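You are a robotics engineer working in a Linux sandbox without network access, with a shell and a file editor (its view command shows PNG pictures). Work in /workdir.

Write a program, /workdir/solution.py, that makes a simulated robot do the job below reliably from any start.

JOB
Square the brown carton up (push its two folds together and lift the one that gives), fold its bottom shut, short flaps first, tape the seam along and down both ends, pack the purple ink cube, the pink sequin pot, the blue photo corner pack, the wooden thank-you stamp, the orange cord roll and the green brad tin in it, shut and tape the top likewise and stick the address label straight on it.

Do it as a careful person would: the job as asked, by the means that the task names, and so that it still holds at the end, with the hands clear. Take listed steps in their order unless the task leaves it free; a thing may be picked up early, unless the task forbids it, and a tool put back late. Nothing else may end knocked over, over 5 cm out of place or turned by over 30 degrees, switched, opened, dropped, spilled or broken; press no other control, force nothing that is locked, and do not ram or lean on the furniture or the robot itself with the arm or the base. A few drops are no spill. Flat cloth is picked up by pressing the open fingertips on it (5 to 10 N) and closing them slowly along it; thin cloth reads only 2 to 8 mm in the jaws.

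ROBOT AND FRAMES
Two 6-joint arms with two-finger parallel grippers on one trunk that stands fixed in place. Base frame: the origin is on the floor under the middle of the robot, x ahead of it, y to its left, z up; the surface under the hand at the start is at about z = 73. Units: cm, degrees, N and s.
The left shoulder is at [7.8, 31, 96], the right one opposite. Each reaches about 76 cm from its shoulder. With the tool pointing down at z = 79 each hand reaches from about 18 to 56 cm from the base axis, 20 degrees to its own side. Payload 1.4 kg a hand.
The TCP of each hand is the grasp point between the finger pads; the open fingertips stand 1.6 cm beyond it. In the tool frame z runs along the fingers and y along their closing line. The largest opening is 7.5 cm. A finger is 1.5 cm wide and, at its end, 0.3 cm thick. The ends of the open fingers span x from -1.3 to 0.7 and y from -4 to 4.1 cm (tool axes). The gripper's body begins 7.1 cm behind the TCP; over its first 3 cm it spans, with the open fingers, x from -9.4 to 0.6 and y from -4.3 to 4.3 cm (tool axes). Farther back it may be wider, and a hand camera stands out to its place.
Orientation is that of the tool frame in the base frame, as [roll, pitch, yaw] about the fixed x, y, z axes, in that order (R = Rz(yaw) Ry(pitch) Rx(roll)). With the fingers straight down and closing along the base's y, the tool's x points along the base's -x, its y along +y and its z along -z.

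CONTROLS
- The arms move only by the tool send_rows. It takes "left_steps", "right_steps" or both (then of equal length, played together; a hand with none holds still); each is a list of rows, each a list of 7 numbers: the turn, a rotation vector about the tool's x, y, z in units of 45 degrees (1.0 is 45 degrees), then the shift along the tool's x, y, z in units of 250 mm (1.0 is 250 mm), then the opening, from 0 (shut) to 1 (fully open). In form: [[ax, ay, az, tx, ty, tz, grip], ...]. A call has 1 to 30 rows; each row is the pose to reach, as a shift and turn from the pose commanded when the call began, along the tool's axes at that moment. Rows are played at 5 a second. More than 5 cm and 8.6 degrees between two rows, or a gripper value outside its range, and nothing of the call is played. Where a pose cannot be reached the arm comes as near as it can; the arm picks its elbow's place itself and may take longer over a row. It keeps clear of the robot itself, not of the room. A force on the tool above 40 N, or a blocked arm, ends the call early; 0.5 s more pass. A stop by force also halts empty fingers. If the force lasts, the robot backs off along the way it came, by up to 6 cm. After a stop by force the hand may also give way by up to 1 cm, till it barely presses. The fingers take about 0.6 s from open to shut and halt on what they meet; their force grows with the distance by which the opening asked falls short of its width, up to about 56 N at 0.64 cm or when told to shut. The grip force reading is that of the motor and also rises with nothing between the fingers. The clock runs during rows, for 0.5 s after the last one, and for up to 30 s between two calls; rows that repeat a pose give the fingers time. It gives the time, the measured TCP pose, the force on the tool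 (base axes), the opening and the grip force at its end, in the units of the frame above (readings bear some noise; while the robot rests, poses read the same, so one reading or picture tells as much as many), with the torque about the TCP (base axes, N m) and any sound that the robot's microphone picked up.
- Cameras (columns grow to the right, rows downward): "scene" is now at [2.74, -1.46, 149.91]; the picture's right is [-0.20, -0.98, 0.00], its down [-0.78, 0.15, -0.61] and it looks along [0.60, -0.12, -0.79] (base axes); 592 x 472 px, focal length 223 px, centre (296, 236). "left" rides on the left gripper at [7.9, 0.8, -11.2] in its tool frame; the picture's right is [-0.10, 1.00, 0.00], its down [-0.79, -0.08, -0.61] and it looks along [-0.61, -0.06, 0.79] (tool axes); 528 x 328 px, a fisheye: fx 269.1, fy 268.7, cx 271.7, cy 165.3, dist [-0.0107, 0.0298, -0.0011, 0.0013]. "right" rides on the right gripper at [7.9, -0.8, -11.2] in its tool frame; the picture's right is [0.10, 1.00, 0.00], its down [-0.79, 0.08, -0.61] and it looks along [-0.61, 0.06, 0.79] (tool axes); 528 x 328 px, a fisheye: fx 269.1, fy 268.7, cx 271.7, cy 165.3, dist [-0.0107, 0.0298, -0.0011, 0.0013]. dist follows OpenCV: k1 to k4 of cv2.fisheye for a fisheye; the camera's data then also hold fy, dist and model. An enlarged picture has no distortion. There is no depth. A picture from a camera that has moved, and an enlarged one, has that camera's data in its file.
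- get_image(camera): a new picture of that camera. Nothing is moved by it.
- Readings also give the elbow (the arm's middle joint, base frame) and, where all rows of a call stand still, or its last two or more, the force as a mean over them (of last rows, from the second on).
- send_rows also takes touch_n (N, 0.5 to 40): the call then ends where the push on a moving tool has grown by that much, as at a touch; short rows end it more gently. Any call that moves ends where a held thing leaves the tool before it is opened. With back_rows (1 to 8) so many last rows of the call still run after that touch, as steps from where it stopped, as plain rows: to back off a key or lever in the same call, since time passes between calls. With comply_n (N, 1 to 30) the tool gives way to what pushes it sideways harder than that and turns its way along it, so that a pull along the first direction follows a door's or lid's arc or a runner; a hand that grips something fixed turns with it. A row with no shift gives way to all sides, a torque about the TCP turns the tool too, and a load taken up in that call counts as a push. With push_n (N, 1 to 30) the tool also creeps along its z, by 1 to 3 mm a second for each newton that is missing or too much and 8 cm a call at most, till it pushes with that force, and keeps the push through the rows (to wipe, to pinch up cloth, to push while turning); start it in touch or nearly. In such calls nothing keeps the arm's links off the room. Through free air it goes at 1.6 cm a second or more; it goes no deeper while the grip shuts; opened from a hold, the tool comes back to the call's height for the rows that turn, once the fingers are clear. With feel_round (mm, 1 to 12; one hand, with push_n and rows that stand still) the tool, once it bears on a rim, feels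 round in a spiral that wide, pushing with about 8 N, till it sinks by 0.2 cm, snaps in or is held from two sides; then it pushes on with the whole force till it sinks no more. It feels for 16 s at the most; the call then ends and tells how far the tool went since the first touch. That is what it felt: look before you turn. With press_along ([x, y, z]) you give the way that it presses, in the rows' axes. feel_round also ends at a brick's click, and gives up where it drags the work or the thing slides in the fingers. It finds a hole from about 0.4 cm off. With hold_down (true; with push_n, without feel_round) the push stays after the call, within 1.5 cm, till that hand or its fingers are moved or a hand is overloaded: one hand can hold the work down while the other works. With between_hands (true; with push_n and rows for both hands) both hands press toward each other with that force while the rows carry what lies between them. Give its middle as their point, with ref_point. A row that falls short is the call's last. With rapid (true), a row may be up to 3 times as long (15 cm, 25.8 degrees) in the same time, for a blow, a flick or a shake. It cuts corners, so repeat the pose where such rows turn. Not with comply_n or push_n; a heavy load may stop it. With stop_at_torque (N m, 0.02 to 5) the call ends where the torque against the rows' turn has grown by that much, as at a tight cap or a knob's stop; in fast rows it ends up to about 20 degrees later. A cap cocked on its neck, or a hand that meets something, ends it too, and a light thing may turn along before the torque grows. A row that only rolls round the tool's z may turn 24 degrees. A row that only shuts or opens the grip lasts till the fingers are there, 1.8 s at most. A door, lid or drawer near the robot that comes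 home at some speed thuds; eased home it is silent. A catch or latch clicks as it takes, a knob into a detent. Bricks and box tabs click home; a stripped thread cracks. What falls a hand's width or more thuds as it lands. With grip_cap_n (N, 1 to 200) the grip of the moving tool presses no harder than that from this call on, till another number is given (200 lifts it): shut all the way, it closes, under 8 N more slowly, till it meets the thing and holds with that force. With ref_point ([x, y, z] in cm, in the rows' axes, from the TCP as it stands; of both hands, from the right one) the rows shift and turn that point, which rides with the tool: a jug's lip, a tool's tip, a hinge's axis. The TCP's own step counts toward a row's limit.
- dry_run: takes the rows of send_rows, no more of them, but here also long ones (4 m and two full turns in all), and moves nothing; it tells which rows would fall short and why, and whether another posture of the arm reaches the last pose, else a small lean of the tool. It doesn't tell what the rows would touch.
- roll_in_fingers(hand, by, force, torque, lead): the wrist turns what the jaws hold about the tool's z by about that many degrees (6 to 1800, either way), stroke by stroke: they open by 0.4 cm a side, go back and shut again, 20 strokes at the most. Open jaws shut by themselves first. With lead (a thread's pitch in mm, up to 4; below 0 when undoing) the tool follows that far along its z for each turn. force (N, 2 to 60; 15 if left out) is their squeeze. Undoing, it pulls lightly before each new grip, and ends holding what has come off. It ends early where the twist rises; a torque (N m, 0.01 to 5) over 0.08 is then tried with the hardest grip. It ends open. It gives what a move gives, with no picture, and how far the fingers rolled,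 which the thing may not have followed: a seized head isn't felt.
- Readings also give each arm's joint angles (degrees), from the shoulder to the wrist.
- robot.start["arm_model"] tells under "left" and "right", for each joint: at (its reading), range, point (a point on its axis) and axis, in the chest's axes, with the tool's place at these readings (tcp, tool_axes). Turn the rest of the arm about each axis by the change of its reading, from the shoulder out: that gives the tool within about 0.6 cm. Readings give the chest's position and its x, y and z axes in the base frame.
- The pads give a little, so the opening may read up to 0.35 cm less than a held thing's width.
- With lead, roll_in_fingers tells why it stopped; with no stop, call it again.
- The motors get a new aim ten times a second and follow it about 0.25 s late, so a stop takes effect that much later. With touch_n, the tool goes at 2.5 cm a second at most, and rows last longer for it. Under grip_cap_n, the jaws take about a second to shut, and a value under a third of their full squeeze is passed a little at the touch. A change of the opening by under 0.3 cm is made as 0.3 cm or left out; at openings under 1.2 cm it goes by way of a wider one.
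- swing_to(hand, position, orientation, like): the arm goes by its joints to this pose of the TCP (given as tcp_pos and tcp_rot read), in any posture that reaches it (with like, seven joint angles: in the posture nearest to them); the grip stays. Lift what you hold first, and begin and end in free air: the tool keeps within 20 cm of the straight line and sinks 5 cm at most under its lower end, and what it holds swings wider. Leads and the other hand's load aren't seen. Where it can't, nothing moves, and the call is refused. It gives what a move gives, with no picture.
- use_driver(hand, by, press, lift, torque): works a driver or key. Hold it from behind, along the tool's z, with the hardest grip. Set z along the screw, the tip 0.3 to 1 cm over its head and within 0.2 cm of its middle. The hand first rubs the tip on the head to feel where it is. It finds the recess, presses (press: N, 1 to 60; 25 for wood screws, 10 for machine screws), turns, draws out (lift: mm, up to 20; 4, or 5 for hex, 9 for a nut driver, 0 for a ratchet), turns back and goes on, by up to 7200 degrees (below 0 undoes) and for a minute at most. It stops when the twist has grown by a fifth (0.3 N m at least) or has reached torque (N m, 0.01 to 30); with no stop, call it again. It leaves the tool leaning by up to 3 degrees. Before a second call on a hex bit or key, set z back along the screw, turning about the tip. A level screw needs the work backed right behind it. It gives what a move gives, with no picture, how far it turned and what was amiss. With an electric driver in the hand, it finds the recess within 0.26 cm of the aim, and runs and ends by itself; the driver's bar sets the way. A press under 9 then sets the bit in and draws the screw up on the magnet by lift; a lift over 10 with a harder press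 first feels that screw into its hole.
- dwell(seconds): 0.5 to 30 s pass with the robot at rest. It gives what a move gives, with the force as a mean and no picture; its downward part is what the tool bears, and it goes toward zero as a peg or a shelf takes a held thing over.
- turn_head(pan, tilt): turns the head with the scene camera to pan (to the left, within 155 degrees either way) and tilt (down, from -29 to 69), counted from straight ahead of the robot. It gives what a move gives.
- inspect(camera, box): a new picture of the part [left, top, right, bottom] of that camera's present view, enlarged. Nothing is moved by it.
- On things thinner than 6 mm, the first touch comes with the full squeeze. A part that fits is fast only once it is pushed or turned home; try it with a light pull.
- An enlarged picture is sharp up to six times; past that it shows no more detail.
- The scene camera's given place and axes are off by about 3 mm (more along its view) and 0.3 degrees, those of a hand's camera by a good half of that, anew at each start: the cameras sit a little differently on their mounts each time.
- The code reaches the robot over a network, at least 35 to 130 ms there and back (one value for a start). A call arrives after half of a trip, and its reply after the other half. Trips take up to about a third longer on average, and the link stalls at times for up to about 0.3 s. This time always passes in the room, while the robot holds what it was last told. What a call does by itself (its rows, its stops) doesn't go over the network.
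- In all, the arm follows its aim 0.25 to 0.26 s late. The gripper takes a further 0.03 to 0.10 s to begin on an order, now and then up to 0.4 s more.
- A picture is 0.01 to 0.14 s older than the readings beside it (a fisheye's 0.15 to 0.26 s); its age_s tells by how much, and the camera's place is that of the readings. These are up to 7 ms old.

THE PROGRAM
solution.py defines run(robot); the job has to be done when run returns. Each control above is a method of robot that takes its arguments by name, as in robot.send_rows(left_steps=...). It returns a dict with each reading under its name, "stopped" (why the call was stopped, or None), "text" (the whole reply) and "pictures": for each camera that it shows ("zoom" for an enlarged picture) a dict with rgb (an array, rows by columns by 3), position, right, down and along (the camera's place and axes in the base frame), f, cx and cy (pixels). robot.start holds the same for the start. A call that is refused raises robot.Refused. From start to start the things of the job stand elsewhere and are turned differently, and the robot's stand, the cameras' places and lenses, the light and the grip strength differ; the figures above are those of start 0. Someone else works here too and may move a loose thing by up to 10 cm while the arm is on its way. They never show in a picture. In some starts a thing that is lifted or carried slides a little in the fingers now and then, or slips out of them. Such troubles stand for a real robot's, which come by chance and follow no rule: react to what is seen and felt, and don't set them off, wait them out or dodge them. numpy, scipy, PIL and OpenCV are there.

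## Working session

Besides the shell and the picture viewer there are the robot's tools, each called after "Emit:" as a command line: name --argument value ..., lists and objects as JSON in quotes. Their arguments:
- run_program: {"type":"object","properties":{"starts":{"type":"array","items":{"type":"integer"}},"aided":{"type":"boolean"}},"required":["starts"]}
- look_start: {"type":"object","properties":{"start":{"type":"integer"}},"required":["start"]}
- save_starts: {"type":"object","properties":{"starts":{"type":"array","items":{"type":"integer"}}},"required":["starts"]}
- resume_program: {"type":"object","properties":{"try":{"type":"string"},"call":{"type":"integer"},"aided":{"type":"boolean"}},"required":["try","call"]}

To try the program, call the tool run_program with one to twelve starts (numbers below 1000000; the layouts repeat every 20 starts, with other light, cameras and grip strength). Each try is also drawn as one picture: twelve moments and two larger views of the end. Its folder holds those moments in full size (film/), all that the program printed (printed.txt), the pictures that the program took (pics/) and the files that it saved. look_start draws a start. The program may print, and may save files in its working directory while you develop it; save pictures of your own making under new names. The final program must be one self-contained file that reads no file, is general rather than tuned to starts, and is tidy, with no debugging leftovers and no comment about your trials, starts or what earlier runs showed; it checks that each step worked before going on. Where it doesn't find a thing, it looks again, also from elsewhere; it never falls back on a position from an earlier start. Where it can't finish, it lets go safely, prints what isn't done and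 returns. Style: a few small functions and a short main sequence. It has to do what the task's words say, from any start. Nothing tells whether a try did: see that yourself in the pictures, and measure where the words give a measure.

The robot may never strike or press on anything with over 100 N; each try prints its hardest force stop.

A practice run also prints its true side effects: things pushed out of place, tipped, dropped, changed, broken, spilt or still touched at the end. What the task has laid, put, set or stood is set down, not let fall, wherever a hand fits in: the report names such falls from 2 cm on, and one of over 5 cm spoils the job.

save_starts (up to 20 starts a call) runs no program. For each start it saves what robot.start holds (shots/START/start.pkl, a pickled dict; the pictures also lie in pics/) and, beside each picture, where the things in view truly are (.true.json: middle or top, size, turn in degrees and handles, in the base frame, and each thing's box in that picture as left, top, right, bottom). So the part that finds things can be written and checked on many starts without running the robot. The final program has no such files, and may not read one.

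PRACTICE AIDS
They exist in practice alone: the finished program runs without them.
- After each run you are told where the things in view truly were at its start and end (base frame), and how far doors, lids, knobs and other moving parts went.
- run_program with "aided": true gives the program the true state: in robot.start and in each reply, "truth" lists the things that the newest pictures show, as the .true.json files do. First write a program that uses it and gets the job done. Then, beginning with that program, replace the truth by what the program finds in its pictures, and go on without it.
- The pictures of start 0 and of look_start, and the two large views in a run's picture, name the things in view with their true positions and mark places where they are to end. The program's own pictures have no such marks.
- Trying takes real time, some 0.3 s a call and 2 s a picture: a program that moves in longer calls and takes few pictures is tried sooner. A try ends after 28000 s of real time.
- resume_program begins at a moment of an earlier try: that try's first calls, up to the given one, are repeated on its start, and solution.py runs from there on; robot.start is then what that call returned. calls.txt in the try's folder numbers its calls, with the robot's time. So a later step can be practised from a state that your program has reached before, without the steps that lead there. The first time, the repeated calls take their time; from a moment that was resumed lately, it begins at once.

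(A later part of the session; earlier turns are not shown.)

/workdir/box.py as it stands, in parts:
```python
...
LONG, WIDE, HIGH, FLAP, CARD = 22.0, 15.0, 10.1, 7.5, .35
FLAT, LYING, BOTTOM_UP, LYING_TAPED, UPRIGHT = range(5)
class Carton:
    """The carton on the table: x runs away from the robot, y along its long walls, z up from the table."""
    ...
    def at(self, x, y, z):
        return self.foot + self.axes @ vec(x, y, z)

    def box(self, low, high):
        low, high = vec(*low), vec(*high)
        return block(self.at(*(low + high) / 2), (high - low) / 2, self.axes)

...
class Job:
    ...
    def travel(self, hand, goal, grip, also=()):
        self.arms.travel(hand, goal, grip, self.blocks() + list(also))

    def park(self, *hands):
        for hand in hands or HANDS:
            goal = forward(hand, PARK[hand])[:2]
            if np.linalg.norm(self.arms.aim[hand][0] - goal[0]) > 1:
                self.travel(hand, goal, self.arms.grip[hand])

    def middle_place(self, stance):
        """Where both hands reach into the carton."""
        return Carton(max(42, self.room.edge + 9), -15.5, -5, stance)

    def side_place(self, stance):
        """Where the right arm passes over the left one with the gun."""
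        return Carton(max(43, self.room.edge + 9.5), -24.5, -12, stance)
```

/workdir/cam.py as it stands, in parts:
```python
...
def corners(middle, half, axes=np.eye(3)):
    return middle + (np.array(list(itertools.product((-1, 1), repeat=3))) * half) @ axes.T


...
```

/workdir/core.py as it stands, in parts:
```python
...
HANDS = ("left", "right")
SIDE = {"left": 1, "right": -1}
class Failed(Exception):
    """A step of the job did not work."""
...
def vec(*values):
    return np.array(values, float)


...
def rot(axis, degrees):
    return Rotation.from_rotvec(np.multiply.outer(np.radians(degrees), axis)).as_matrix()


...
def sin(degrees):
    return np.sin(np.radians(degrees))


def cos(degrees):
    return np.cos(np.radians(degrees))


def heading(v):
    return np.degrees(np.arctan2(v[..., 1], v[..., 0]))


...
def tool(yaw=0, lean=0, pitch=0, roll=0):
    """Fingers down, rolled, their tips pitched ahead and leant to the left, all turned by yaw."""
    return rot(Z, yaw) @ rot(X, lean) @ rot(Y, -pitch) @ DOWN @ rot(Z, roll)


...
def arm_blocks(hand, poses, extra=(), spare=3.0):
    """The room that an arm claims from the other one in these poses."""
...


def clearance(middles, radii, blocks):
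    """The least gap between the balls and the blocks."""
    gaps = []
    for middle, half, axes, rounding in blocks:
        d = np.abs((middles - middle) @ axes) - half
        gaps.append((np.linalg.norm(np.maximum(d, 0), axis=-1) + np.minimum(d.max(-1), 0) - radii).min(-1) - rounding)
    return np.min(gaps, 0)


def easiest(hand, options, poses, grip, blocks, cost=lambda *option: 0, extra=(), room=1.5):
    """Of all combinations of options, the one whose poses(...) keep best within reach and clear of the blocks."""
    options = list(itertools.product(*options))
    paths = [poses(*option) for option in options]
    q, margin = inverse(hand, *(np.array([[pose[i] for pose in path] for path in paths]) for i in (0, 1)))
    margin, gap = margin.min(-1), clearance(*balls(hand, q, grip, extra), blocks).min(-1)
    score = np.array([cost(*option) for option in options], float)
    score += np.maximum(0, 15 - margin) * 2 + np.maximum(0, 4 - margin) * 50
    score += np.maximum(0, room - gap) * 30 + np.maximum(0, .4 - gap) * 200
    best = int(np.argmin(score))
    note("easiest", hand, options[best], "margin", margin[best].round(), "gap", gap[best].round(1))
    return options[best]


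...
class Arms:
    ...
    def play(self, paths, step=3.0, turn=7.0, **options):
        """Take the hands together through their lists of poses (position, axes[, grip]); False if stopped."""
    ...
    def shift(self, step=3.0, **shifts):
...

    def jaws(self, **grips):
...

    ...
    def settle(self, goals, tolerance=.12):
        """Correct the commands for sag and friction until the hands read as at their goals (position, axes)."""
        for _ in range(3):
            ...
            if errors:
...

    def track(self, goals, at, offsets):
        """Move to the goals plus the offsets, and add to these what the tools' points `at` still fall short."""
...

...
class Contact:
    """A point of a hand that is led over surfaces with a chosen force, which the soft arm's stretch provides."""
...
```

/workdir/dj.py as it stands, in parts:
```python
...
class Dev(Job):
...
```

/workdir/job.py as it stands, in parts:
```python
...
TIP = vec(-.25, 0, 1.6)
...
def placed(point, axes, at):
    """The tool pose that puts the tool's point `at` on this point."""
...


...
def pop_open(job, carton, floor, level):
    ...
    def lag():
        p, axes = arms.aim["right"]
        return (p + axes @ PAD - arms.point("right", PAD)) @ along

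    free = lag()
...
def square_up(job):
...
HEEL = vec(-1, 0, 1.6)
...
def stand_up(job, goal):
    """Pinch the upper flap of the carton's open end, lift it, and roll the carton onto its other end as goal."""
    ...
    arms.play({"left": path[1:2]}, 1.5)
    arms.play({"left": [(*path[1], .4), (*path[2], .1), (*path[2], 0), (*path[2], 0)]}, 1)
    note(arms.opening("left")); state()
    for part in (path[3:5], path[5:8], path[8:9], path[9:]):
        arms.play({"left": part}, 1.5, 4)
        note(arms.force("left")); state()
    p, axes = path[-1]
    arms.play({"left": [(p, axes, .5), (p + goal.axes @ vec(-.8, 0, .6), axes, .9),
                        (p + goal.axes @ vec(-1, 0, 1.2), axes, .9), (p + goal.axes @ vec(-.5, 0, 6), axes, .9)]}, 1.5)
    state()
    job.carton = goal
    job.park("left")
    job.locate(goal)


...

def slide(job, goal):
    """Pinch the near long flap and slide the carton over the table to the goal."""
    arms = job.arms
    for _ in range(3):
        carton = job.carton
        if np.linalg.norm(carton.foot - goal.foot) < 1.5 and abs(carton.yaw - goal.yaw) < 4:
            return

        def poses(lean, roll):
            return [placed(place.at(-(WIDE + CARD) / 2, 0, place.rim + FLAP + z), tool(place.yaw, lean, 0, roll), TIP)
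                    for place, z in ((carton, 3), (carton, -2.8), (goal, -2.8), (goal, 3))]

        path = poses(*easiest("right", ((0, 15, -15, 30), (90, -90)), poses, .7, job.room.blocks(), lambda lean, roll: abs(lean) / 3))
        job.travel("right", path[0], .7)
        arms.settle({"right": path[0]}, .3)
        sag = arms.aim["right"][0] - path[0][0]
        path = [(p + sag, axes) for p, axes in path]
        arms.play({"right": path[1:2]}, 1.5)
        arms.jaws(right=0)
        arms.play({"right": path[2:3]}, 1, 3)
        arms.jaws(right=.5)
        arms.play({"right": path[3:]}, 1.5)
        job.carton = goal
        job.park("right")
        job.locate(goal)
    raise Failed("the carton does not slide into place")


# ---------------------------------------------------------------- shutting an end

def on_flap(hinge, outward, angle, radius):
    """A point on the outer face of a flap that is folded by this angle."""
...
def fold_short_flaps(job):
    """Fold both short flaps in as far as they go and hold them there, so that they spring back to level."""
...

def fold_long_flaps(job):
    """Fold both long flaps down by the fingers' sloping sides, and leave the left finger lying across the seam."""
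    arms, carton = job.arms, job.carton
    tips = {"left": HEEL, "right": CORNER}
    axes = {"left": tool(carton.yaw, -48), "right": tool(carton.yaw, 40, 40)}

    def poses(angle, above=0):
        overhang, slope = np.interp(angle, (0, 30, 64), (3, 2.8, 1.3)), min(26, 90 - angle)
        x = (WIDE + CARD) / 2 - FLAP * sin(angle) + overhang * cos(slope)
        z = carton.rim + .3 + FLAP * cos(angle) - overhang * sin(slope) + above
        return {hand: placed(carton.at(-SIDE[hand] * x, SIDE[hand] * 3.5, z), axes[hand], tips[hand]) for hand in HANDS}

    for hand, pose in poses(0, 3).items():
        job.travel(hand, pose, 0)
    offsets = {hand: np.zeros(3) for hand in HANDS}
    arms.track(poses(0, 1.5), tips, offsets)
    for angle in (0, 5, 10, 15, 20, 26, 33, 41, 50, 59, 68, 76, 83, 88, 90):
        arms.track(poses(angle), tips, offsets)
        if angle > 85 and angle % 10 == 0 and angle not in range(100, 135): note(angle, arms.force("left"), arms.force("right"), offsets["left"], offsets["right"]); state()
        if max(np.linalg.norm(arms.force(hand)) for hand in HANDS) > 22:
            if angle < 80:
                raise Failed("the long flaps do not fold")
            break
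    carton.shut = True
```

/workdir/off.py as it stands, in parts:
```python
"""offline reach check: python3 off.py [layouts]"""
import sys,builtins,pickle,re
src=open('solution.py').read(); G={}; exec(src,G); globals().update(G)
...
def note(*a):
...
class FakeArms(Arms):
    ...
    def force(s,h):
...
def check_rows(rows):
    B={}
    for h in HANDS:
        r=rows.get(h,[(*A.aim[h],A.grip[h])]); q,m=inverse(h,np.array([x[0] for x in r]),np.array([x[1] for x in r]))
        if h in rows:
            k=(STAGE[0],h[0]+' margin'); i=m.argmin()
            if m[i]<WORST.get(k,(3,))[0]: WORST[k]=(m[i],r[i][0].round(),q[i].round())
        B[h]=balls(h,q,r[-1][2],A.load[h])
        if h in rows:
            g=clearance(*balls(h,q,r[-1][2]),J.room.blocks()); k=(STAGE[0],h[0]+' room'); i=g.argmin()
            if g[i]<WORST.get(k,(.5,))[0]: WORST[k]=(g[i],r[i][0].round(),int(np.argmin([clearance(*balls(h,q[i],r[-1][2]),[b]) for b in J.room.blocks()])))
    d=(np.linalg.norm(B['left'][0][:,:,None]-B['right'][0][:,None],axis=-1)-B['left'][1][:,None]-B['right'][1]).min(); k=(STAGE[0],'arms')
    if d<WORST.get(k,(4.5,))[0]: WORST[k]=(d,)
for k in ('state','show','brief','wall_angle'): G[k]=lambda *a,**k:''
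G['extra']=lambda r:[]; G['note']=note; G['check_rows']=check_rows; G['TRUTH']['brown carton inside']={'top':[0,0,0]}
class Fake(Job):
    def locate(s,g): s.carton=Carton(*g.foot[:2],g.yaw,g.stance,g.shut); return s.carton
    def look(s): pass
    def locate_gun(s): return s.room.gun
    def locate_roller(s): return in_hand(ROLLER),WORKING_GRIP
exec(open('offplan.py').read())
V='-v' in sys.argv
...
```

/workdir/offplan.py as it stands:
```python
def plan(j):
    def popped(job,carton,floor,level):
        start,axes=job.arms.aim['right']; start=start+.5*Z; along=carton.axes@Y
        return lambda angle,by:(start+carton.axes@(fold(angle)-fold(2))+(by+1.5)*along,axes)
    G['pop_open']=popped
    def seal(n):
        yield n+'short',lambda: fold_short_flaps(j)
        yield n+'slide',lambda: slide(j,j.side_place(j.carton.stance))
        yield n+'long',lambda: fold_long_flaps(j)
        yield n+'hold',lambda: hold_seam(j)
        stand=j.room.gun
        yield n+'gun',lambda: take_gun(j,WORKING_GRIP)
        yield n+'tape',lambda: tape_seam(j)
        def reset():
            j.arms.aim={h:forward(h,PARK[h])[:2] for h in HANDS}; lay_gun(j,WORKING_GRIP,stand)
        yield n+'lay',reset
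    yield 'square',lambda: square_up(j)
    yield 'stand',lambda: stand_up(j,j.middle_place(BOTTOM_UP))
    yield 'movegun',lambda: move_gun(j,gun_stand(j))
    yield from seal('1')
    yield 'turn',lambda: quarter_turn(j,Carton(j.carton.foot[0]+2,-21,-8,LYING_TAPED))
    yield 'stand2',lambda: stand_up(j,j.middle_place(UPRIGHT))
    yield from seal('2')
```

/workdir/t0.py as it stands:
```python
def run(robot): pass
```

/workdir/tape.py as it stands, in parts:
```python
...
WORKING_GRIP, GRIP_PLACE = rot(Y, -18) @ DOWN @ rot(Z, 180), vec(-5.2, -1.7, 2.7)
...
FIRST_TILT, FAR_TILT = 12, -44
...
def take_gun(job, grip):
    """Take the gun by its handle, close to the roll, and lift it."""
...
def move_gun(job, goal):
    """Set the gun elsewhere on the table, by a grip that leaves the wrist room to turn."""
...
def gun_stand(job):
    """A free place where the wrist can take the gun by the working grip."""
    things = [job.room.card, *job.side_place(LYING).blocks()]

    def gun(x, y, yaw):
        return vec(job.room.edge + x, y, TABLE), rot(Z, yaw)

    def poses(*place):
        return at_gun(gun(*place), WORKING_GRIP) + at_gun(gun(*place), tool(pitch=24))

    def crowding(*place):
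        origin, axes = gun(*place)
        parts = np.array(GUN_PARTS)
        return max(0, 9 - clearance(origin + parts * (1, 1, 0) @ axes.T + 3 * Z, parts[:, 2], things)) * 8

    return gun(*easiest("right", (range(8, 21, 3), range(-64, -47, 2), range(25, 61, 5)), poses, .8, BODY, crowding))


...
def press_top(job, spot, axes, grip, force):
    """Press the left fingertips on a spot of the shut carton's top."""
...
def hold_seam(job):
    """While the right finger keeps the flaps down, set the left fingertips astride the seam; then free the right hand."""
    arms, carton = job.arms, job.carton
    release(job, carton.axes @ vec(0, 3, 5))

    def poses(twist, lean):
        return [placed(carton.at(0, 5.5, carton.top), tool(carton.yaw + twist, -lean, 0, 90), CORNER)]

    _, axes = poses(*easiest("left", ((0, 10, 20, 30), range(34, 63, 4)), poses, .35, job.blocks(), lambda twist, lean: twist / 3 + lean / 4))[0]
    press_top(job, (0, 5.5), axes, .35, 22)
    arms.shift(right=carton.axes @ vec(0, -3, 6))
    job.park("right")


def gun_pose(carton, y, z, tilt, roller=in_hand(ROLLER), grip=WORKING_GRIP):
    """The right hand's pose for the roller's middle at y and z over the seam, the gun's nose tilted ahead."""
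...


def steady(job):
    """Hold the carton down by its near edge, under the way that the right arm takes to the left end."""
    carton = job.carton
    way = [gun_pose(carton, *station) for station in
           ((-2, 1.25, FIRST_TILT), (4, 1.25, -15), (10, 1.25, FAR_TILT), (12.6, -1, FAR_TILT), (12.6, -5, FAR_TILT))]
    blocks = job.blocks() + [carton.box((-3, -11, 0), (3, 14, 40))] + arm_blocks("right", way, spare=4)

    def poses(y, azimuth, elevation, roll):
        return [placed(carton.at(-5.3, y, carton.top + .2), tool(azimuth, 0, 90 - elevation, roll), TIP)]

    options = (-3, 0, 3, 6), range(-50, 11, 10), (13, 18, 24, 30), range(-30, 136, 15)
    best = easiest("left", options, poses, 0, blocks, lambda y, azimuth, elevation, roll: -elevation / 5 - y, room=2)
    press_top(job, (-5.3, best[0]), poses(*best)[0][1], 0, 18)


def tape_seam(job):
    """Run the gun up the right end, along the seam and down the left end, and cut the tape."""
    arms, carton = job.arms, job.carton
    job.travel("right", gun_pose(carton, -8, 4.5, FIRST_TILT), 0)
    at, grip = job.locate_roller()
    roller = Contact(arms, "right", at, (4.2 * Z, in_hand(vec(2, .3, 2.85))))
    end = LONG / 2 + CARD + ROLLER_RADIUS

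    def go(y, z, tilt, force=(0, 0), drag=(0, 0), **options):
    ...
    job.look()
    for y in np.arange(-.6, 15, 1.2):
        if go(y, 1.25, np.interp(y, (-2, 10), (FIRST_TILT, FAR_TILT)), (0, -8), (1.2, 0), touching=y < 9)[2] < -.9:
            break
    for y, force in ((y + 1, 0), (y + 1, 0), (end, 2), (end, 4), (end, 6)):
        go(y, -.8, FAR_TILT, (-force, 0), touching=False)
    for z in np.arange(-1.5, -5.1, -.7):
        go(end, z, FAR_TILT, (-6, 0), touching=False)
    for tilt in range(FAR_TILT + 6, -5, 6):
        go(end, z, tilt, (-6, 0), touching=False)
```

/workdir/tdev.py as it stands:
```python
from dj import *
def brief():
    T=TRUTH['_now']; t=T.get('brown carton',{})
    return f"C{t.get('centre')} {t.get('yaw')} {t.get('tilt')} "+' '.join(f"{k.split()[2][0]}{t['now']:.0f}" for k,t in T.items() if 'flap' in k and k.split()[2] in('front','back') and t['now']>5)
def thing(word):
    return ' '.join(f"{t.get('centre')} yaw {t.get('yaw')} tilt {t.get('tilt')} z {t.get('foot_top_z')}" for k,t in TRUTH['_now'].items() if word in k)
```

View /workdir/start0/pics/000_scene.png

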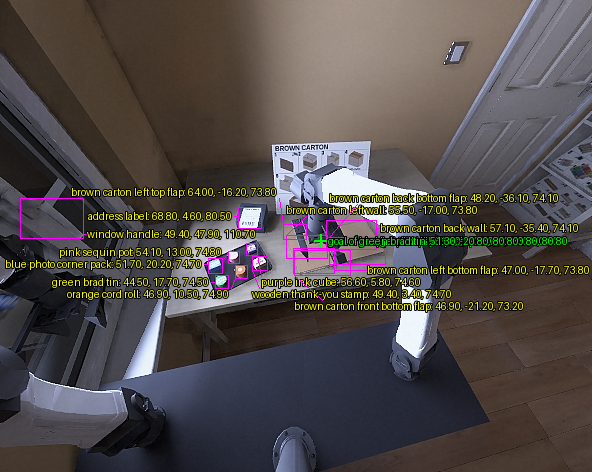

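```bash
cd /workdir && python3 - <<'E'
import re
s=open('core.py').read()
a=s.index('def clearance'); b=s.index('def easiest')
s=s[:a]+'''def clearance(middles, radii, blocks):
    """The least gap between the balls and the blocks."""
    points, gap = np.array(middles.reshape(-1, 3).T, np.float32, order="C"), np.inf
    for middle, half, axes, rounding in blocks:
        d = np.abs(np.float32(axes.T) @ points - np.float32(middle @ axes)[:, None]) - np.float32(half)[:, None]
        gap = np.minimum(gap, np.sqrt((np.maximum(d, 0) ** 2).sum(0)) + np.minimum(d.max(0), 0) - np.float32(rounding))
    return (gap.reshape(middles.shape[:-1]) - radii).min(-1)


'''+s[b:]
open('core.py','w').write(s)
s=open('box.py').read()
a=s.index('    def middle_place')
s=s[:a]+'''    def work_place(self, stance):
        """Where both hands reach into the carton and the right arm passes the left one with the gun."""
        tray = corners(*self.room.tray[:3])[:, 1].min()
        return Carton(max(42, self.room.edge + 11), min(-16.5, tray - 16), 37, stance)
'''
open('box.py','w').write(s)
s=open('tape.py').read()
s=s.replace('job.side_place(LYING).blocks()','job.work_place(LYING).blocks()')
a=s.index('def steady'); b=s.index('def tape_seam')
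s=s[:a]+'''def steady(job):
    """Hold the carton down by its far flap, beside the way that the right arm takes to the left end."""
    carton = job.carton
    way = [gun_pose(carton, *station) for station in
           ((-2, 1.25, FIRST_TILT), (4, 1.25, -15), (10, 1.25, FAR_TILT), (13.5, 1.5, FAR_TILT), (12.6, -5, FAR_TILT))]
    blocks = job.blocks() + [carton.box((-3, -11, 0), (3, 14, 30))] + arm_blocks("right", way, spare=4)

    def poses(y, azimuth, elevation, roll):
        return [placed(carton.at(5.5, y, carton.top + .2), tool(azimuth, 0, 90 - elevation, roll), TIP)]

    options = (3, 6, 8.5), range(-140, -49, 10), range(20, 61, 8), range(-180, 180, 30)
    best = easiest("left", options, poses, 0, blocks, lambda y, azimuth, elevation, roll: -elevation / 5 + y / 3, room=2)
    press_top(job, (5.5, best[0]), poses(*best)[0][1], 0, 18)


'''+s[b:]
open('tape.py','w').write(s)
s=open('offplan.py').read()
s=s.replace("        yield n+'slide',lambda: slide(j,j.side_place(j.carton.stance))\n","").replace('middle_place','work_place')
s=s.replace("Carton(j.carton.foot[0]+2,-21,-8,LYING_TAPED)","Carton(j.carton.foot[0]+2,j.carton.foot[1]-1,25,LYING_TAPED)")
open('offplan.py','w').write(s)
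s=open('off.py').read()
s=s.replace("class Fake(Job):","""_go=Contact.go
def go(s,goal,force=np.zeros(3),*a,**k):
    e=_go(s,goal,force,*a,**k); s.sag*=0; s.misread*=0; c=J.carton; r=(goal[0]+goal[1]@s.at-c.at(0,0,c.top))@c.axes
    return c.axes@vec(0,2*(r[2]>1 and r[1]<-11),-1*(r[1]>12.3))
Contact.go=go
class Fake(Job):""")
open('off.py','w').write(s)
E
./mk.sh t0.py && time python3 off.py 0 1 -v
```

```text
== layout 0 edge 37.05
   square: easiest l (0.0, 35.0, 40.0, 12.0) m55 g2.0
   square: easiest r (30.0, 0.0) m44 g3.4
   stand: easiest l (40.0, 20.0, 2.5) m30 g5.6
   movegun: easiest r (8.0, -64.0, 25.0) m20 g16.6
   movegun: easiest r (30.0,) m27 g4.9
   1short: easiest l (0.0,) m7 g2.6
   1short: easiest r (16.0,) m-28 g0.7
   1hold: easiest l (0.0, 34.0) m17 g3.7
   1tape: easiest l (8.5, -90.0, 36.0, -150.0) m19 g1.9
   turn: easiest l (14.0, 55.0) m18 g1.9
   turn: easiest r (48.0, 50.0) m24 g9.8
   stand2: easiest l (40.0, 20.0, 0.0) m28 g3.6
   2short: easiest l (0.0,) m30 g2.6
   2short: easiest r (16.0,) m-13 g0.7
   2hold: easiest l (0.0, 34.0) m41 g3.7
   2tape: easiest l (8.5, -90.0, 36.0, -30.0) m43 g2.0
   movegun r room 0.3 [ 51. -65.  76.] 15
   1short r margin -29.0 [ 56. -29.  97.] [  -6.   64.   14.  111.   57. -131.]
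   1short arms 1.6
   1short l margin 0.2 [ 42. -10. 100.] [47. 51. 29. 70. 87. -5.]
   1long r margin -16.6 [ 59. -15. 100.] [ 3. 65. 14. 78. 40. -8.]
   1long arms 4.3
   1gun r room -0.8 [ 41. -68.  76.] 15
   1tape arms -1.6
   2short r margin -15.1 [ 57. -30.  88.] [  -7.   72.   14.  103.   58. -132.]
   2short arms 1.6
   2gun r room -0.8 [ 41. -68.  76.] 15
   2tape arms 1.4
== layout 1 edge 25.8
   square: easiest l (-3.5, 35.0, 30.0, 0.0) m56 g2.0
   square: easiest r (20.0, -12.0) m27 g1.3
   stand: easiest l (40.0, 36.0, 5.0) m35 g1.5
   movegun: easiest r (8.0, -64.0, 25.0) m29 g17.6
   movegun: easiest r (18.0,) m32 g5.1
   1short: easiest l (0.0,) m44 g2.6
   1short: easiest r (16.0,) m-13 g0.7
   1hold: easiest l (0.0, 34.0) m51 g3.7
   1tape: easiest l (8.5, -90.0, 44.0, -90.0) m50 g2.0
   turn: easiest l (17.0, 60.0) m17 g1.8
   turn: easiest r (48.0, 40.0) m24 g11.1
   stand2: easiest l (40.0, 28.0, 0.0) m39 g2.3
   2short: easiest l (0.0,) m60 g2.6
   2short: easiest r (16.0,) m-13 g0.7
   2hold: easiest l (0.0, 34.0) m66 g3.7
   2tape: easiest l (8.5, -120.0, 52.0, -180.0) m27 g2.1
   movegun r room 0.5 [ 41. -53.  76.] 15
   1short r margin -14.2 [ 51. -29.  96.] [  -7.   44.   50.   95.   57. -132.]
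   1short arms 1.6
   1gun r room -0.8 [ 30. -68.  76.] 15
   1tape arms -0.2
   turn r margin 0.5 [ 48. -32.  88.] [-20.  62.  54.  87.  30. -46.]
   2short r margin -14.2 [ 51. -29.  88.] [  -7.   44.   67.   78.   57. -132.]
   2short arms 1.6
   2gun r room -0.8 [ 30. -68.  76.] 15
   2tape arms -0.3
real	0m13.574s
user	0m24.305s
sys	0m0.424s
```

```bash
cd /workdir && grep -n "def fold_short_flaps" -A32 old/job.py 2>/dev/null | head -60; ls old | head -80; python3 - <<'E'
import pickle,numpy as np
np.set_printoptions(precision=1,suppress=True,linewidth=200)
from aid import *
from see import *
for i in range(20):
    d=pickle.load(open(f'rooms/r{i}.pkl','rb')); r=d['room']; T=d['truth']
    T=T if isinstance(T,dict) else {t['name']:t for t in T}
    c=corners(*r['tray'][:3])
    its=np.array([t['centre'][:2] for k,t in T.items() if any(w in k for w in('ink','sequin','corner pack','stamp','cord','brad')) and 'goal' not in k and 'centre' in t])
    print(i,'edge',round(r['edge'],1),'tray',r['tray'][0][:2],round(heading(r['tray'][2]@X)),'ymin',c[:,1].min().round(1),'label',r['label'][0][:2],round(heading(r['label'][1]@X)),'dR',np.sort(np.linalg.norm(its-(6,-30),axis=1)).round(),'dL',np.linalg.norm(its-(6,30),axis=1).max().round())
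E
```

```text
246:def fold_short_flaps(job, carton):
247-    """Fold both short flaps in as far as they go and hold them there, so that they spring back to level."""
248-    arms, blocks = job.arms, job.room.blocks()
249-    rim = carton.rim
250-    long_flaps = [carton.box((s * 7.7 - .2, -11, 0), (s * 7.7 + .2, 11, rim + FLAP)) for s in (1, -1)]
251-
252-    def arc(hand, pitch, angles=(-18, 90, 135)):
253-        outward = SIDE[hand] * carton.axes @ Y
254-        axes = tool(carton.yaw, -30 * SIDE[hand], pitch, 90 * SIDE[hand])
255-        return [placed(on_flap(carton.at(0, SIDE[hand] * LONG / 2, rim - CARD), outward, angle, 5.6), axes, TIP) for angle in angles]
256-
257-    pitch = {hand: easiest(hand, ((0, 4, 8, 12, 16),), lambda pitch: arc(hand, pitch), .6, blocks + long_flaps,
258-                           lambda pitch: pitch * 2, room=1)[0] for hand in HANDS}
259-    arms.travel({hand: (*arc(hand, pitch[hand], [-35])[0], .6) for hand in HANDS}, blocks + carton.blocks())
260-    offsets = {hand: np.zeros(3) for hand in HANDS}
261-    for angle in (-20, -10, 0, 6, 12, 18, 24, 32, 40, 50, 60, 70, 80, 90, 100, 110, 118, 125, 130, 135, 140):
262-        arms.track({hand: arc(hand, pitch[hand], [angle])[0] for hand in HANDS}, dict.fromkeys(HANDS, TIP), offsets)
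263-        if angle > 85 and angle % 10 == 0 and angle not in range(100, 135): note(angle, arms.force("left"), arms.force("right"), offsets["left"], offsets["right"]); state()
264-        if max(np.linalg.norm(arms.force(hand)) for hand in HANDS) > 14:
265-            if angle < 120:
266-                raise Failed("the short flaps do not fold")
267-            break
268-    arms.call("dwell", seconds=20)
269-    arms.play({hand: arc(hand, pitch[hand], range(120, 29, -15)) for hand in HANDS}, 2)
270-    arms.shift(left=5 * Z, right=5 * Z)
271-    state()
272-
273-
274-def fold_long_flaps(job, carton):
275-    """Fold both long flaps down by the fingers' sloping sides, and leave the left finger lying across the seam."""
276-    arms, blocks = job.arms, job.room.blocks()
277-    tips = {"left": HEEL, "right": CORNER}
278-    axes = {"left": tool(carton.yaw, -48), "right": tool(carton.yaw, 40, 40)}
base.py
box.py
col.py
core.py
dev.py
dj.py
e1.py
e10.py
e11.py
e12.py
e13.py
e14.py
e15.py
e2.py
e3.py
e4.py
e5.py
e6.py
e7.py
e8.py
e9.py
fit.py
g.py
g2.py
g3.py
g4.py
g5.py
g6.py
g7.py
h1.py
h2.py
h3.py
job.py
kin.py
lib0.py
s1.py
see.py
t2.py
tape.py
top.py
v1.py
0 edge 37.0 tray [50.66 12.07] 19 ymin -1.5 label [69.14  5.07] -15 dR [55. 58. 61. 62. 65. 68.] dL 56.0
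1 edge 25.8 tray [37.19 23.46] -8 ymin 10.8 label [55.03 11.07] 10 dR [53. 57. 60. 63. 68. 70.] dL 38.0
2 edge 36.8 tray [49.16 15.38] -18 ymin 1.9 label [68.89  6.3 ] -6 dR [54. 58. 61. 65. 68. 71.] dL 50.0
3 edge 26.0 tray [39.32  8.23] 3 ymin -3.8 label [56.37  8.69] -13 dR [43. 49. 49. 54. 55. 59.] dL 48.0
4 edge 30.6 tray [41.97 12.85] -3 ymin 0.9 label [61.22 13.94] -20 dR [48. 53. 54. 59. 61. 65.] dL 46.0
5 edge 26.6 tray [40.5  14.21] 1 ymin 2.4 label [56.14 11.98] 10 dR [47. 53. 53. 58. 60. 64.] dL 44.0
6 edge 19.8 tray [33.04 16.94] 0 ymin 5.3 label [49.5  13.08] 0 dR [45. 50. 52. 56. 59. 62.] dL 37.0
7 edge 26.8 tray [38.28 15.49] 0 ymin 3.8 label [58.27 12.11] 10 dR [48. 53. 54. 59. 61. 65.] dL 42.0
8 edge 30.6 tray [44.17 16.3 ] 0 ymin 4.7 label [61.73 14.09] 0 dR [52. 57. 58. 63. 64. 68.] dL 47.0
9 edge 32.3 tray [42.72 13.13] -15 ymin -0.1 label [59.86  7.35] -6 dR [48. 52. 55. 58. 62. 65.] dL 45.0
10 edge 31.0 tray [44.22 11.77] 1 ymin 0.1 label [61.77  9.51] 1 dR [48. 54. 54. 59. 60. 64.] dL 49.0
11 edge 21.6 tray [34.87 16.01] 5 ymin 3.8 label [54.41  6.92] -1 dR [46. 51. 52. 57. 59. 63.] dL 40.0
12 edge 26.0 tray [39.36 27.24] 4 ymin 15.1 label [53.93 12.58] -3 dR [59. 63. 65. 69. 71. 75.] dL 39.0
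13 edge 30.3 tray [43.6  23.82] 85 ymin 15.0 label [61.23 14.2 ] 0 dR [58. 62. 65. 66. 68. 72.] dL 46.0
14 edge 22.0 tray [36.73 10.22] -15 ymin -3.1 label [54.72  6.08] 6 dR [42. 45. 49. 52. 56. 59.] dL 42.0
15 edge 32.3 tray [46.22 20.75] 4 ymin 8.6 label [65.05 13.33] -6 dR [57. 62. 62. 67. 68. 73.] dL 47.0
16 edge 20.0 tray [26.82 18.47] -1 ymin 6.7 label [49.61 18.96] 5 dR [44. 48. 52. 54. 59. 61.] dL 30.0
17 edge 20.0 tray [29.03 10.3 ] -22 ymin -3.4 label [46.61  9.31] -8 dR [39. 40. 46. 47. 54. 55.] dL 37.0
18 edge 19.8 tray [26.97 23.44] -1 ymin 11.6 label [46.68 13.89] 0 dR [49. 52. 57. 59. 64. 66.] dL 28.0
19 edge 36.3 tray [52.69 13.43] 11 ymin 0.5 label [69.85  8.69] -13 dR [56. 60. 63. 65. 67. 71.] dL 56.0
```

```bash
cd /workdir && python3 - <<'E'
s=open('box.py').read()
a=s.index('    def work_place')
s=s[:a]+'''    def middle_place(self, stance):
        """Where both hands reach into the carton."""
        return Carton(max(41, self.room.edge + 9), -19, -5, stance)

    def taping_place(self, stance):
        """Where the right arm passes the left one with the gun."""
        return Carton(max(42, self.room.edge + 11), -18.5, 37, stance)
'''
open('box.py','w').write(s)
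s=open('tape.py').read()
s=s.replace('*job.work_place(LYING).blocks()','*job.taping_place(LYING).blocks()')
open('tape.py','w').write(s)
s=open('job.py').read()
a=s.index('def slide'); b=s.index('# ---------------------------------------------------------------- shutting')
s=s[:a]+'''def slide(job, goal):
    """Pinch the near long flap and slide the carton over the table to the goal."""
    arms = job.arms
    for _ in range(4):
        carton = job.carton
        if np.linalg.norm(carton.foot - goal.foot) < 2 and abs(carton.yaw - goal.yaw) < 5:
            return
        places = [Carton(*(carton.foot + (goal.foot - carton.foot) * t)[:2], carton.yaw + (goal.yaw - carton.yaw) * t, carton.stance)
                  for t in np.linspace(0, 1, 5)]

        def poses(lean, y):
            return [placed(place.at(-(WIDE + CARD) / 2, y, place.rim + FLAP + z), tool(place.yaw, -lean, 0, 90), TIP)
                    for place, z in zip([carton] + places + [goal], (3, *[-3] * 5, 3))]

        path = poses(*easiest("left", ((20, 30, 40), (0, 3, 6)), poses, .8, job.room.blocks(), lambda lean, y: lean / 5 + y))
        job.travel("left", path[0], .8)
        arms.settle({"left": path[0]}, .3)
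        sag = arms.aim["left"][0] - path[0][0]
        path = [(p + sag, axes) for p, axes in path]
        arms.play({"left": path[1:2]}, 1.5)
        arms.play({"left": [(*path[1], grip) for grip in (.5, .3, .15, 0, 0)]})
        arms.play({"left": path[2:-1]}, 1, 3)
        arms.jaws(left=.6)
        arms.play({"left": path[-1:]}, 1.5)
        job.carton = goal
        job.park("left")
        job.locate(goal)
    raise Failed("the carton does not slide into place")


'''+s[b:]
a=s.index('def fold_long_flaps')
s=s[:a]+'''def fold_long_flaps(job):
    """Fold both long flaps down by the fingers' sloping sides, and leave the fingers lying across the seam."""
    arms, carton = job.arms, job.carton

    def pose(hand, angle, axes, above=0):
        overhang, slope = np.interp(angle, (0, 30, 64), (3, 2.8, 1.3)), min(28, 90 - angle)
        x = (WIDE + CARD) / 2 - FLAP * sin(angle) + overhang * cos(slope)
        z = carton.top + FLAP * cos(angle) - overhang * sin(slope) + above
        return placed(carton.at(SIDE[hand] * x, SIDE[hand] * 4, z), axes, HEEL)

    def right(lean, pitch):
        return [pose("right", angle, tool(carton.yaw, lean, pitch)) for angle in (0, 90)]

    axes = {"left": tool(carton.yaw, -48, 0, 180), "right": tool(carton.yaw, *easiest(
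        "right", ((0, 8, 16), (-12, -8, -4, 0)), right, 0, job.room.blocks(), lambda lean, pitch: pitch - lean / 4))}

    def poses(angle, above=0):
        return {hand: pose(hand, angle, axes[hand], above) for hand in HANDS}

    for hand, goal in poses(0, 3).items():
        job.travel(hand, goal, 0)
    tips, offsets = dict.fromkeys(HANDS, HEEL), dict.fromkeys(HANDS, np.zeros(3))
    arms.track(poses(0, 1.5), tips, offsets)
    for angle in (0, 5, 10, 15, 20, 26, 33, 41, 50, 59, 68, 76, 83, 88, 90):
        arms.track(poses(angle), tips, offsets)
        note(angle, arms.force("left"), arms.force("right"), offsets["left"], offsets["right"], brief())
        if max(np.linalg.norm(arms.force(hand)) for hand in HANDS) > 22:
            if angle < 80:
                raise Failed("the long flaps do not fold")
            break
    carton.shut = True
'''
open('job.py','w').write(s)
s=open('offplan.py').read()
s=s.replace("        yield n+'long'","        yield n+'slide',lambda: slide(j,j.taping_place(j.carton.stance))\n        yield n+'long'").replace('work_place','middle_place')
s=s.replace("j.carton.foot[1]-1,25,LYING_TAPED","j.carton.foot[1]-1,10,LYING_TAPED")
open('offplan.py','w').write(s)
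s=open('off.py').read()
s=s.replace("if d<WORST.get(k,(4.5,))[0]: WORST[k]=(d,)","if d<WORST.get(k,(4.5,))[0]: WORST[k]=(d,inspect.stack()[2].function,inspect.stack()[3].function,A.aim['left'][0].round(),A.aim['right'][0].round())").replace("import sys,","import inspect,sys,")
open('off.py','w').write(s)
E
./mk.sh t0.py && time python3 off.py 0 1 17 -v
```

```text
== layout 0 edge 37.05
   square: easiest l (0.0, 35.0, 40.0, 12.0) m55 g2.0
   square: easiest r (30.0, 0.0) m44 g3.4
   stand: easiest l (40.0, 20.0, 5.0) m-47 g5.4
   movegun: easiest r (8.0, -64.0, 25.0) m20 g16.6
   movegun: easiest r (30.0,) m27 g4.9
   1short: easiest l (16.0,) m14 g0.7
   1short: easiest r (4.0,) m12 g2.1
   1slide: easiest l (40.0, 6.0) m3 g12.0
   1long: easiest r (0.0, 0.0) m4 g16.8
   1hold: easiest l (0.0, 38.0) m29 g3.5
   1tape: easiest l (8.5, -90.0, 36.0, -150.0) m18 g1.9
   turn: easiest l (14.0, 55.0) m19 g1.9
   turn: easiest r (48.0, 50.0) m24 g9.8
   stand2: easiest l (40.0, 20.0, 5.0) m-25 g3.0
   2short: easiest l (12.0,) m24 g1.2
   2short: easiest r (0.0,) m21 g2.6
   2slide: easiest l (40.0, 6.0) m39 g10.8
   2long: easiest r (0.0, -4.0) m14 g14.4
   2hold: easiest l (0.0, 34.0) m34 g3.7
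   2tape: easiest l (8.5, -80.0, 44.0, -60.0) m55 g2.0
   stand l margin -66.7 [ 53. -13. 102.] [ 35.  63.  14.  69.  50. -49.]
   movegun r room 0.3 [ 51. -65.  76.] 15
   1short arms 1.3 fold_short_flaps <lambda> [ 46. -11.  87.] [ 45. -27.  87.]
   1short l margin -1.9 [ 46. -10.  99.] [ 44.  55.  25.  69.  78. -43.]
   1long r margin -3.2 [ 41. -29. 102.] [  6.  29.  60.  91.  90. -31.]
   1hold arms 2.2 press_top hold_seam [ 44. -14.  93.] [ 48. -23.  92.]
   1hold r margin -21.8 [ 50. -26.  98.] [  8.  60.  14. 106.  90. -29.]
   1gun r room -0.8 [ 41. -68.  76.] 15
   1tape arms -1.5 go go [47. -5. 87.] [ 35.  -1. 107.]
   stand2 l margin -37.8 [ 53. -13.  94.] [ 35.  70.  14.  63.  50. -49.]
   2short arms 1.6 fold_short_flaps <lambda> [ 46. -11.  80.] [ 45. -27.  80.]
   2hold arms 1.4 travel travel [ 45. -10.  89.] [ 49. -23.  85.]
   2hold r margin -8.0 [ 50. -26.  91.] [  9.  64.  24.  96.  92. -28.]
   2gun r room -0.8 [ 41. -68.  76.] 15
   2tape arms 1.8 go go [47. -5. 81.] [ 36.  -3. 100.]
== layout 1 edge 25.8
   square: easiest l (-3.5, 35.0, 30.0, 0.0) m56 g2.0
   square: easiest r (20.0, -12.0) m27 g1.3
   stand: easiest l (40.0, 36.0, 5.0) m-6 g1.5
   movegun: easiest r (8.0, -64.0, 25.0) m29 g17.6
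   movegun: easiest r (18.0,) m32 g5.1
   1short: easiest l (8.0,) m22 g1.7
   1short: easiest r (4.0,) m14 g2.1
   1slide: easiest l (40.0, 6.0) m28 g10.6
   1long: easiest r (0.0, 0.0) m10 g14.5
   1hold: easiest l (0.0, 34.0) m46 g3.7
   1tape: easiest l (6.0, -110.0, 44.0, -150.0) m16 g2.1
   turn: easiest l (17.0, 60.0) m22 g1.8
   turn: easiest r (48.0, 40.0) m19 g11.3
   stand2: easiest l (40.0, 28.0, 5.0) m17 g2.2
   2short: easiest l (0.0,) m20 g2.7
   2short: easiest r (0.0,) m19 g2.6
   2slide: easiest l (40.0, 3.0) m40 g6.9
   2long: easiest r (0.0, -12.0) m15 g9.9
   2hold: easiest l (0.0, 34.0) m63 g3.7
   2tape: easiest l (8.5, -120.0, 52.0, -180.0) m26 g2.1
   stand l margin -28.2 [ 48. -13. 102.] [ 38.  61.  14.  69.  52. -46.]
   movegun r room 0.5 [ 41. -53.  76.] 15
   1short arms 1.3 fold_short_flaps <lambda> [ 41. -11.  87.] [ 40. -27.  87.]
   1long r margin 2.7 [ 35. -29. 102.] [  7.  14.  81.  85.  90. -30.]
   1hold arms 1.5 press_top hold_seam [ 38. -14.  93.] [ 42. -23.  92.]
   1hold r margin -0.4 [ 44. -26.  98.] [ 10.  36.  55.  88.  90. -27.]
   1gun r room -0.8 [ 30. -68.  76.] 15
   1tape arms -0.6 go go [44. -7. 88.] [ 32.  -5. 109.]
   turn r margin 0.5 [ 50. -34.  86.] [-22.  66.  46.  88.  31. -50.]
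   stand2 l margin 2.7 [ 48. -13.  94.] [ 38.  60.  33.  52.  52. -46.]
   2short arms 1.7 track fold_short_flaps [ 42. -12.  85.] [ 40. -26.  85.]
   2hold arms 1.6 travel travel [ 39. -10.  89.] [ 43. -23.  85.]
   2hold r margin -0.0 [ 45. -25.  91.] [ 12.  49.  54.  88.  95. -25.]
   2gun r room -0.8 [ 30. -68.  76.] 15
   2tape arms -0.3 go go [42. -5. 81.] [ 32.  -5. 101.]
== layout 17 edge 20.05
   square: easiest l (0.0, 35.0, 30.0, 0.0) m65 g2.4
   square: easiest r (20.0, 12.0) m42 g2.7
   stand: easiest l (40.0, 36.0, 5.0) m-6 g0.5
   movegun: easiest r (8.0, -64.0, 25.0) m21 g17.5
   movegun: easiest r (18.0,) m25 g5.1
   1short: easiest l (8.0,) m22 g1.7
   1short: easiest r (4.0,) m14 g2.1
   1slide: easiest l (40.0, 6.0) m28 g10.6
   1long: easiest r (0.0, 0.0) m10 g7.2
   1hold: easiest l (0.0, 34.0) m46 g3.7
   1tape: easiest l (6.0, -110.0, 44.0, -150.0) m16 g2.1
   turn: easiest l (17.0, 60.0) m22 g1.8
   turn: easiest r (48.0, 40.0) m19 g2.9
   stand2: easiest l (40.0, 28.0, 5.0) m17 g2.2
   2short: easiest l (0.0,) m20 g2.7
   2short: easiest r (0.0,) m19 g2.6
   2slide: easiest l (40.0, 3.0) m40 g6.9
   2long: easiest r (0.0, -12.0) m15 g1.8
   2hold: easiest l (0.0, 34.0) m63 g3.7
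   2tape: easiest l (8.5, -120.0, 52.0, -180.0) m26 g2.1
   square r room -1.0 [ 29. -44.  82.] 1
   stand l room 0.3 [ 23. -15.  91.] 1
   stand l margin -28.2 [ 48. -13. 102.] [ 38.  61.  14.  69.  52. -46.]
   movegun r room 0.5 [ 33. -62.  76.] 15
   1short arms 1.3 track fold_short_flaps [ 41. -12.  93.] [ 40. -26.  93.]
   1long r margin 2.7 [ 35. -29. 102.] [  7.  14.  81.  85.  90. -30.]
   1hold arms 1.5 press_top hold_seam [ 38. -14.  93.] [ 42. -23.  93.]
   1hold r margin -0.4 [ 44. -26.  99.] [ 10.  36.  55.  88.  90. -27.]
   1gun r room -0.8 [ 24. -68.  76.] 15
   1tape arms -0.6 go go [44. -7. 88.] [ 32.  -5. 109.]
   turn r margin 0.5 [ 50. -34.  86.] [-22.  66.  46.  88.  31. -50.]
   turn r room -0.8 [ 50. -34.  86.] 6
   turn l room -1.4 [41. -1. 83.] 7
   stand2 l margin 2.7 [ 48. -13.  94.] [ 38.  60.  33.  52.  52. -46.]
   2short arms 1.7 fold_short_flaps <lambda> [ 42. -11.  80.] [ 40. -27.  80.]
   2hold arms 1.6 travel travel [ 39. -10.  89.] [ 43. -23.  85.]
   2hold r margin -0.0 [ 45. -25.  91.] [ 12.  49.  54.  88.  95. -25.]
   2gun r room -0.8 [ 24. -68.  76.] 15
   2tape l room 0.2 [42. -5. 81.] 7
   2tape arms -0.3 go go [42. -5. 81.] [ 32.  -5. 101.]
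real	0m23.540s
user	0m41.616s
sys	0m0.723s
```

```bash
cd /workdir && python3 - <<'E'
s=open('box.py').read()
s=s.replace("self.room.edge + 9), -19, -5,","self.room.edge + 9), -15.5, 0,")
open('box.py','w').write(s)
s=open('job.py').read()
s=s.replace('''        overhang, slope = np.interp(angle, (0, 30, 64), (3, 2.8, 1.3)), min(28, 90 - angle)
''','''        across, _, up = axes @ vec(-8.4, 0, -6.8) @ carton.axes
        overhang, slope = np.interp(angle, (0, 30, 64), (3, 2.8, 1.3)), min(heading(vec(abs(across), up)), 90 - angle)
''').replace("SIDE[hand] * 4, z), axes, HEEL","SIDE[hand] * 3.5, z), axes, HEEL")
s=s.replace('''tool(carton.yaw, lean, pitch)) for angle in (0, 90)]''','''tool(carton.yaw, lean, pitch), 3) for angle in (0, 90)]''').replace("(-12, -8, -4, 0)), right, 0, job.room.blocks(), lambda lean, pitch: pitch - lean / 4","range(-8, 13, 4)), right, 0, job.room.blocks(), lambda lean, pitch: 2.5 * pitch - lean")
s=s.replace("""(p + goal.axes @ vec(-1, 0, 1.2), axes, .9), (p + goal.axes @ vec(-.5, 0, 6), axes, .9)]}, 1.5)""","""(p + goal.axes @ vec(-1, 1, 1.2), axes, .9), (p + goal.axes @ vec(-.8, 4, 6), axes, .9)]}, 1.5)""")
open('job.py','w').write(s)
s=open('tape.py').read()
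s=s.replace('''    arms.shift(right=carton.axes @ vec(0, -3, 6))
''','''    p, axes = arms.aim["right"]
    arms.play({"right": [(p + carton.axes @ vec(-1, -3, 4), rot(Y, -15) @ axes)]}, 1.5)
''').replace("range(FAR_TILT + 6, -5, 6)","range(FAR_TILT + 4, -20, 4)").replace("(12.6, -5, FAR_TILT))]","(12.6, -5, FAR_TILT), (12.6, -5, -28))]")
open('tape.py','w').write(s)
E
./mk.sh t0.py && time python3 off.py 0 1 17 19
cat > t1.py <<'E'
from tdev import *
def run(robot):
    job=Dev(robot)
    square_up(job); note('SQUARED')
    stand_up(job,job.middle_place(BOTTOM_UP)); note('STOOD')
    move_gun(job,gun_stand(job)); note('GUN MOVED')
    fold_short_flaps(job); note('SHORT')
    slide(job,job.taping_place(BOTTOM_UP)); note('SLID')
    fold_long_flaps(job); note('LONG')
    hold_seam(job); note('HELD')
    take_gun(job,WORKING_GRIP); note('GUN')
    tape_seam(job); job.look()
E
./mk.sh t1.py
```

```text
== layout 0 edge 37.05
   stand: easiest l (40.0, 20.0, 5.0) m-13 g5.4
   1slide: easiest l (40.0, 6.0) m3 g12.0
   stand l margin -17.2 [ 53.  -5. 102.] [ 29.  61.  14.  73.  50. -51.]
   movegun r room 0.3 [ 51. -65.  76.] 15
   1short arms 1.1 fold_short_flaps <lambda> [46. -7. 87.] [ 46. -24.  87.]
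   1short l margin 0.0 [ 46.  -6. 100.] [ 40.  51.  28.  74.  73. -44.]
   1hold arms 1.8 press_top hold_seam [ 44. -14.  93.] [ 48. -23.  92.]
   1gun r room -0.8 [ 41. -68.  76.] 15
   1tape arms -1.5 go go [47. -5. 87.] [ 35.  -1. 107.]
   2short arms 1.7 track fold_short_flaps [46. -9. 85.] [ 46. -22.  85.]
   2hold arms 1.1 press_top hold_seam [ 44. -14.  85.] [ 48. -23.  85.]
   2gun r room -0.8 [ 41. -68.  76.] 15
   2tape arms 1.8 go go [47. -5. 81.] [ 36.  -3. 100.]
== layout 1 edge 25.8
   movegun r room 0.5 [ 41. -53.  76.] 15
   1short arms 1.6 track fold_short_flaps [41. -9. 93.] [ 41. -22.  93.]
   1hold arms 1.0 press_top hold_seam [ 38. -14.  93.] [ 42. -23.  92.]
   1gun r room -0.8 [ 30. -68.  76.] 15
   1tape arms -0.6 go go [44. -7. 88.] [ 32.  -5. 109.]
   turn r margin 0.5 [ 50. -34.  86.] [-22.  66.  46.  88.  31. -50.]
   2short arms 1.7 track fold_short_flaps [41. -9. 85.] [ 41. -22.  85.]
   2hold arms 1.3 press_top hold_seam [ 38. -14.  85.] [ 42. -23.  85.]
   2gun r room -0.8 [ 30. -68.  76.] 15
   2tape arms -0.3 go go [42. -5. 81.] [ 32.  -5. 101.]
== layout 17 edge 20.05
   stand: easiest l (40.0, 36.0, 2.5) m16 g0.5
   square r room -1.0 [ 29. -44.  82.] 1
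   stand l room 0.0 [ 22. -17.  91.] 1
   movegun r room 0.5 [ 33. -62.  76.] 15
   1short arms 1.6 fold_short_flaps <lambda> [41. -7. 87.] [ 41. -24.  87.]
   1hold arms 1.0 press_top hold_seam [ 38. -14.  93.] [ 42. -23.  92.]
   1gun r room -0.8 [ 24. -68.  76.] 15
   1tape arms -0.6 go go [44. -7. 88.] [ 32.  -5. 109.]
   turn r margin 0.5 [ 50. -34.  86.] [-22.  66.  46.  88.  31. -50.]
   turn r room -0.8 [ 50. -34.  86.] 6
   turn l room -1.4 [41. -1. 83.] 7
   2short arms 1.7 track fold_short_flaps [41. -9. 85.] [ 41. -22.  85.]
   2hold arms 1.3 press_top hold_seam [ 38. -14.  85.] [ 42. -23.  85.]
   2gun r room -0.8 [ 24. -68.  76.] 15
   2tape l room 0.2 [42. -5. 81.] 7
   2tape arms -0.3 go go [42. -5. 81.] [ 32.  -5. 101.]
== layout 19 edge 36.3
   square: easiest l (0.0, 28.0, 30.0, 12.0) m53 g0.9
   stand: easiest l (40.0, 20.0, 5.0) m-7 g6.0
   1long: easiest r (0.0, 4.0) m4 g16.6
   stand l margin -11.2 [ 52.  -5. 102.] [ 29.  60.  14.  73.  50. -50.]
   movegun r room 0.5 [ 51. -59.  76.] 15
   1short arms 1.3 track fold_short_flaps [45. -9. 93.] [ 45. -22.  93.]
   1long r margin 3.0 [ 28. -38.  98.] [ -9.   8.  98.  85.  94. -38.]
   1hold l margin 2.9 [ 44. -14.  96.] [49. 55. 33. 58. 88. -3.]
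   1hold arms 0.9 press_top hold_seam [ 44. -14.  93.] [ 47. -23.  92.]
   1gun r room -0.8 [ 40. -68.  76.] 15
   1tape arms 2.5 go go [47. -5. 87.] [ 37.  -5. 108.]
   2short arms 1.7 track fold_short_flaps [45. -9. 85.] [ 45. -22.  85.]
   2hold arms 1.1 press_top hold_seam [ 44. -14.  85.] [ 48. -23.  85.]
   2gun r room -0.8 [ 40. -68.  76.] 15
   2tape arms 1.8 go go [46. -5. 81.] [ 35.  -3. 100.]
real	0m33.384s
user	0m58.451s
sys	0m0.901s
```

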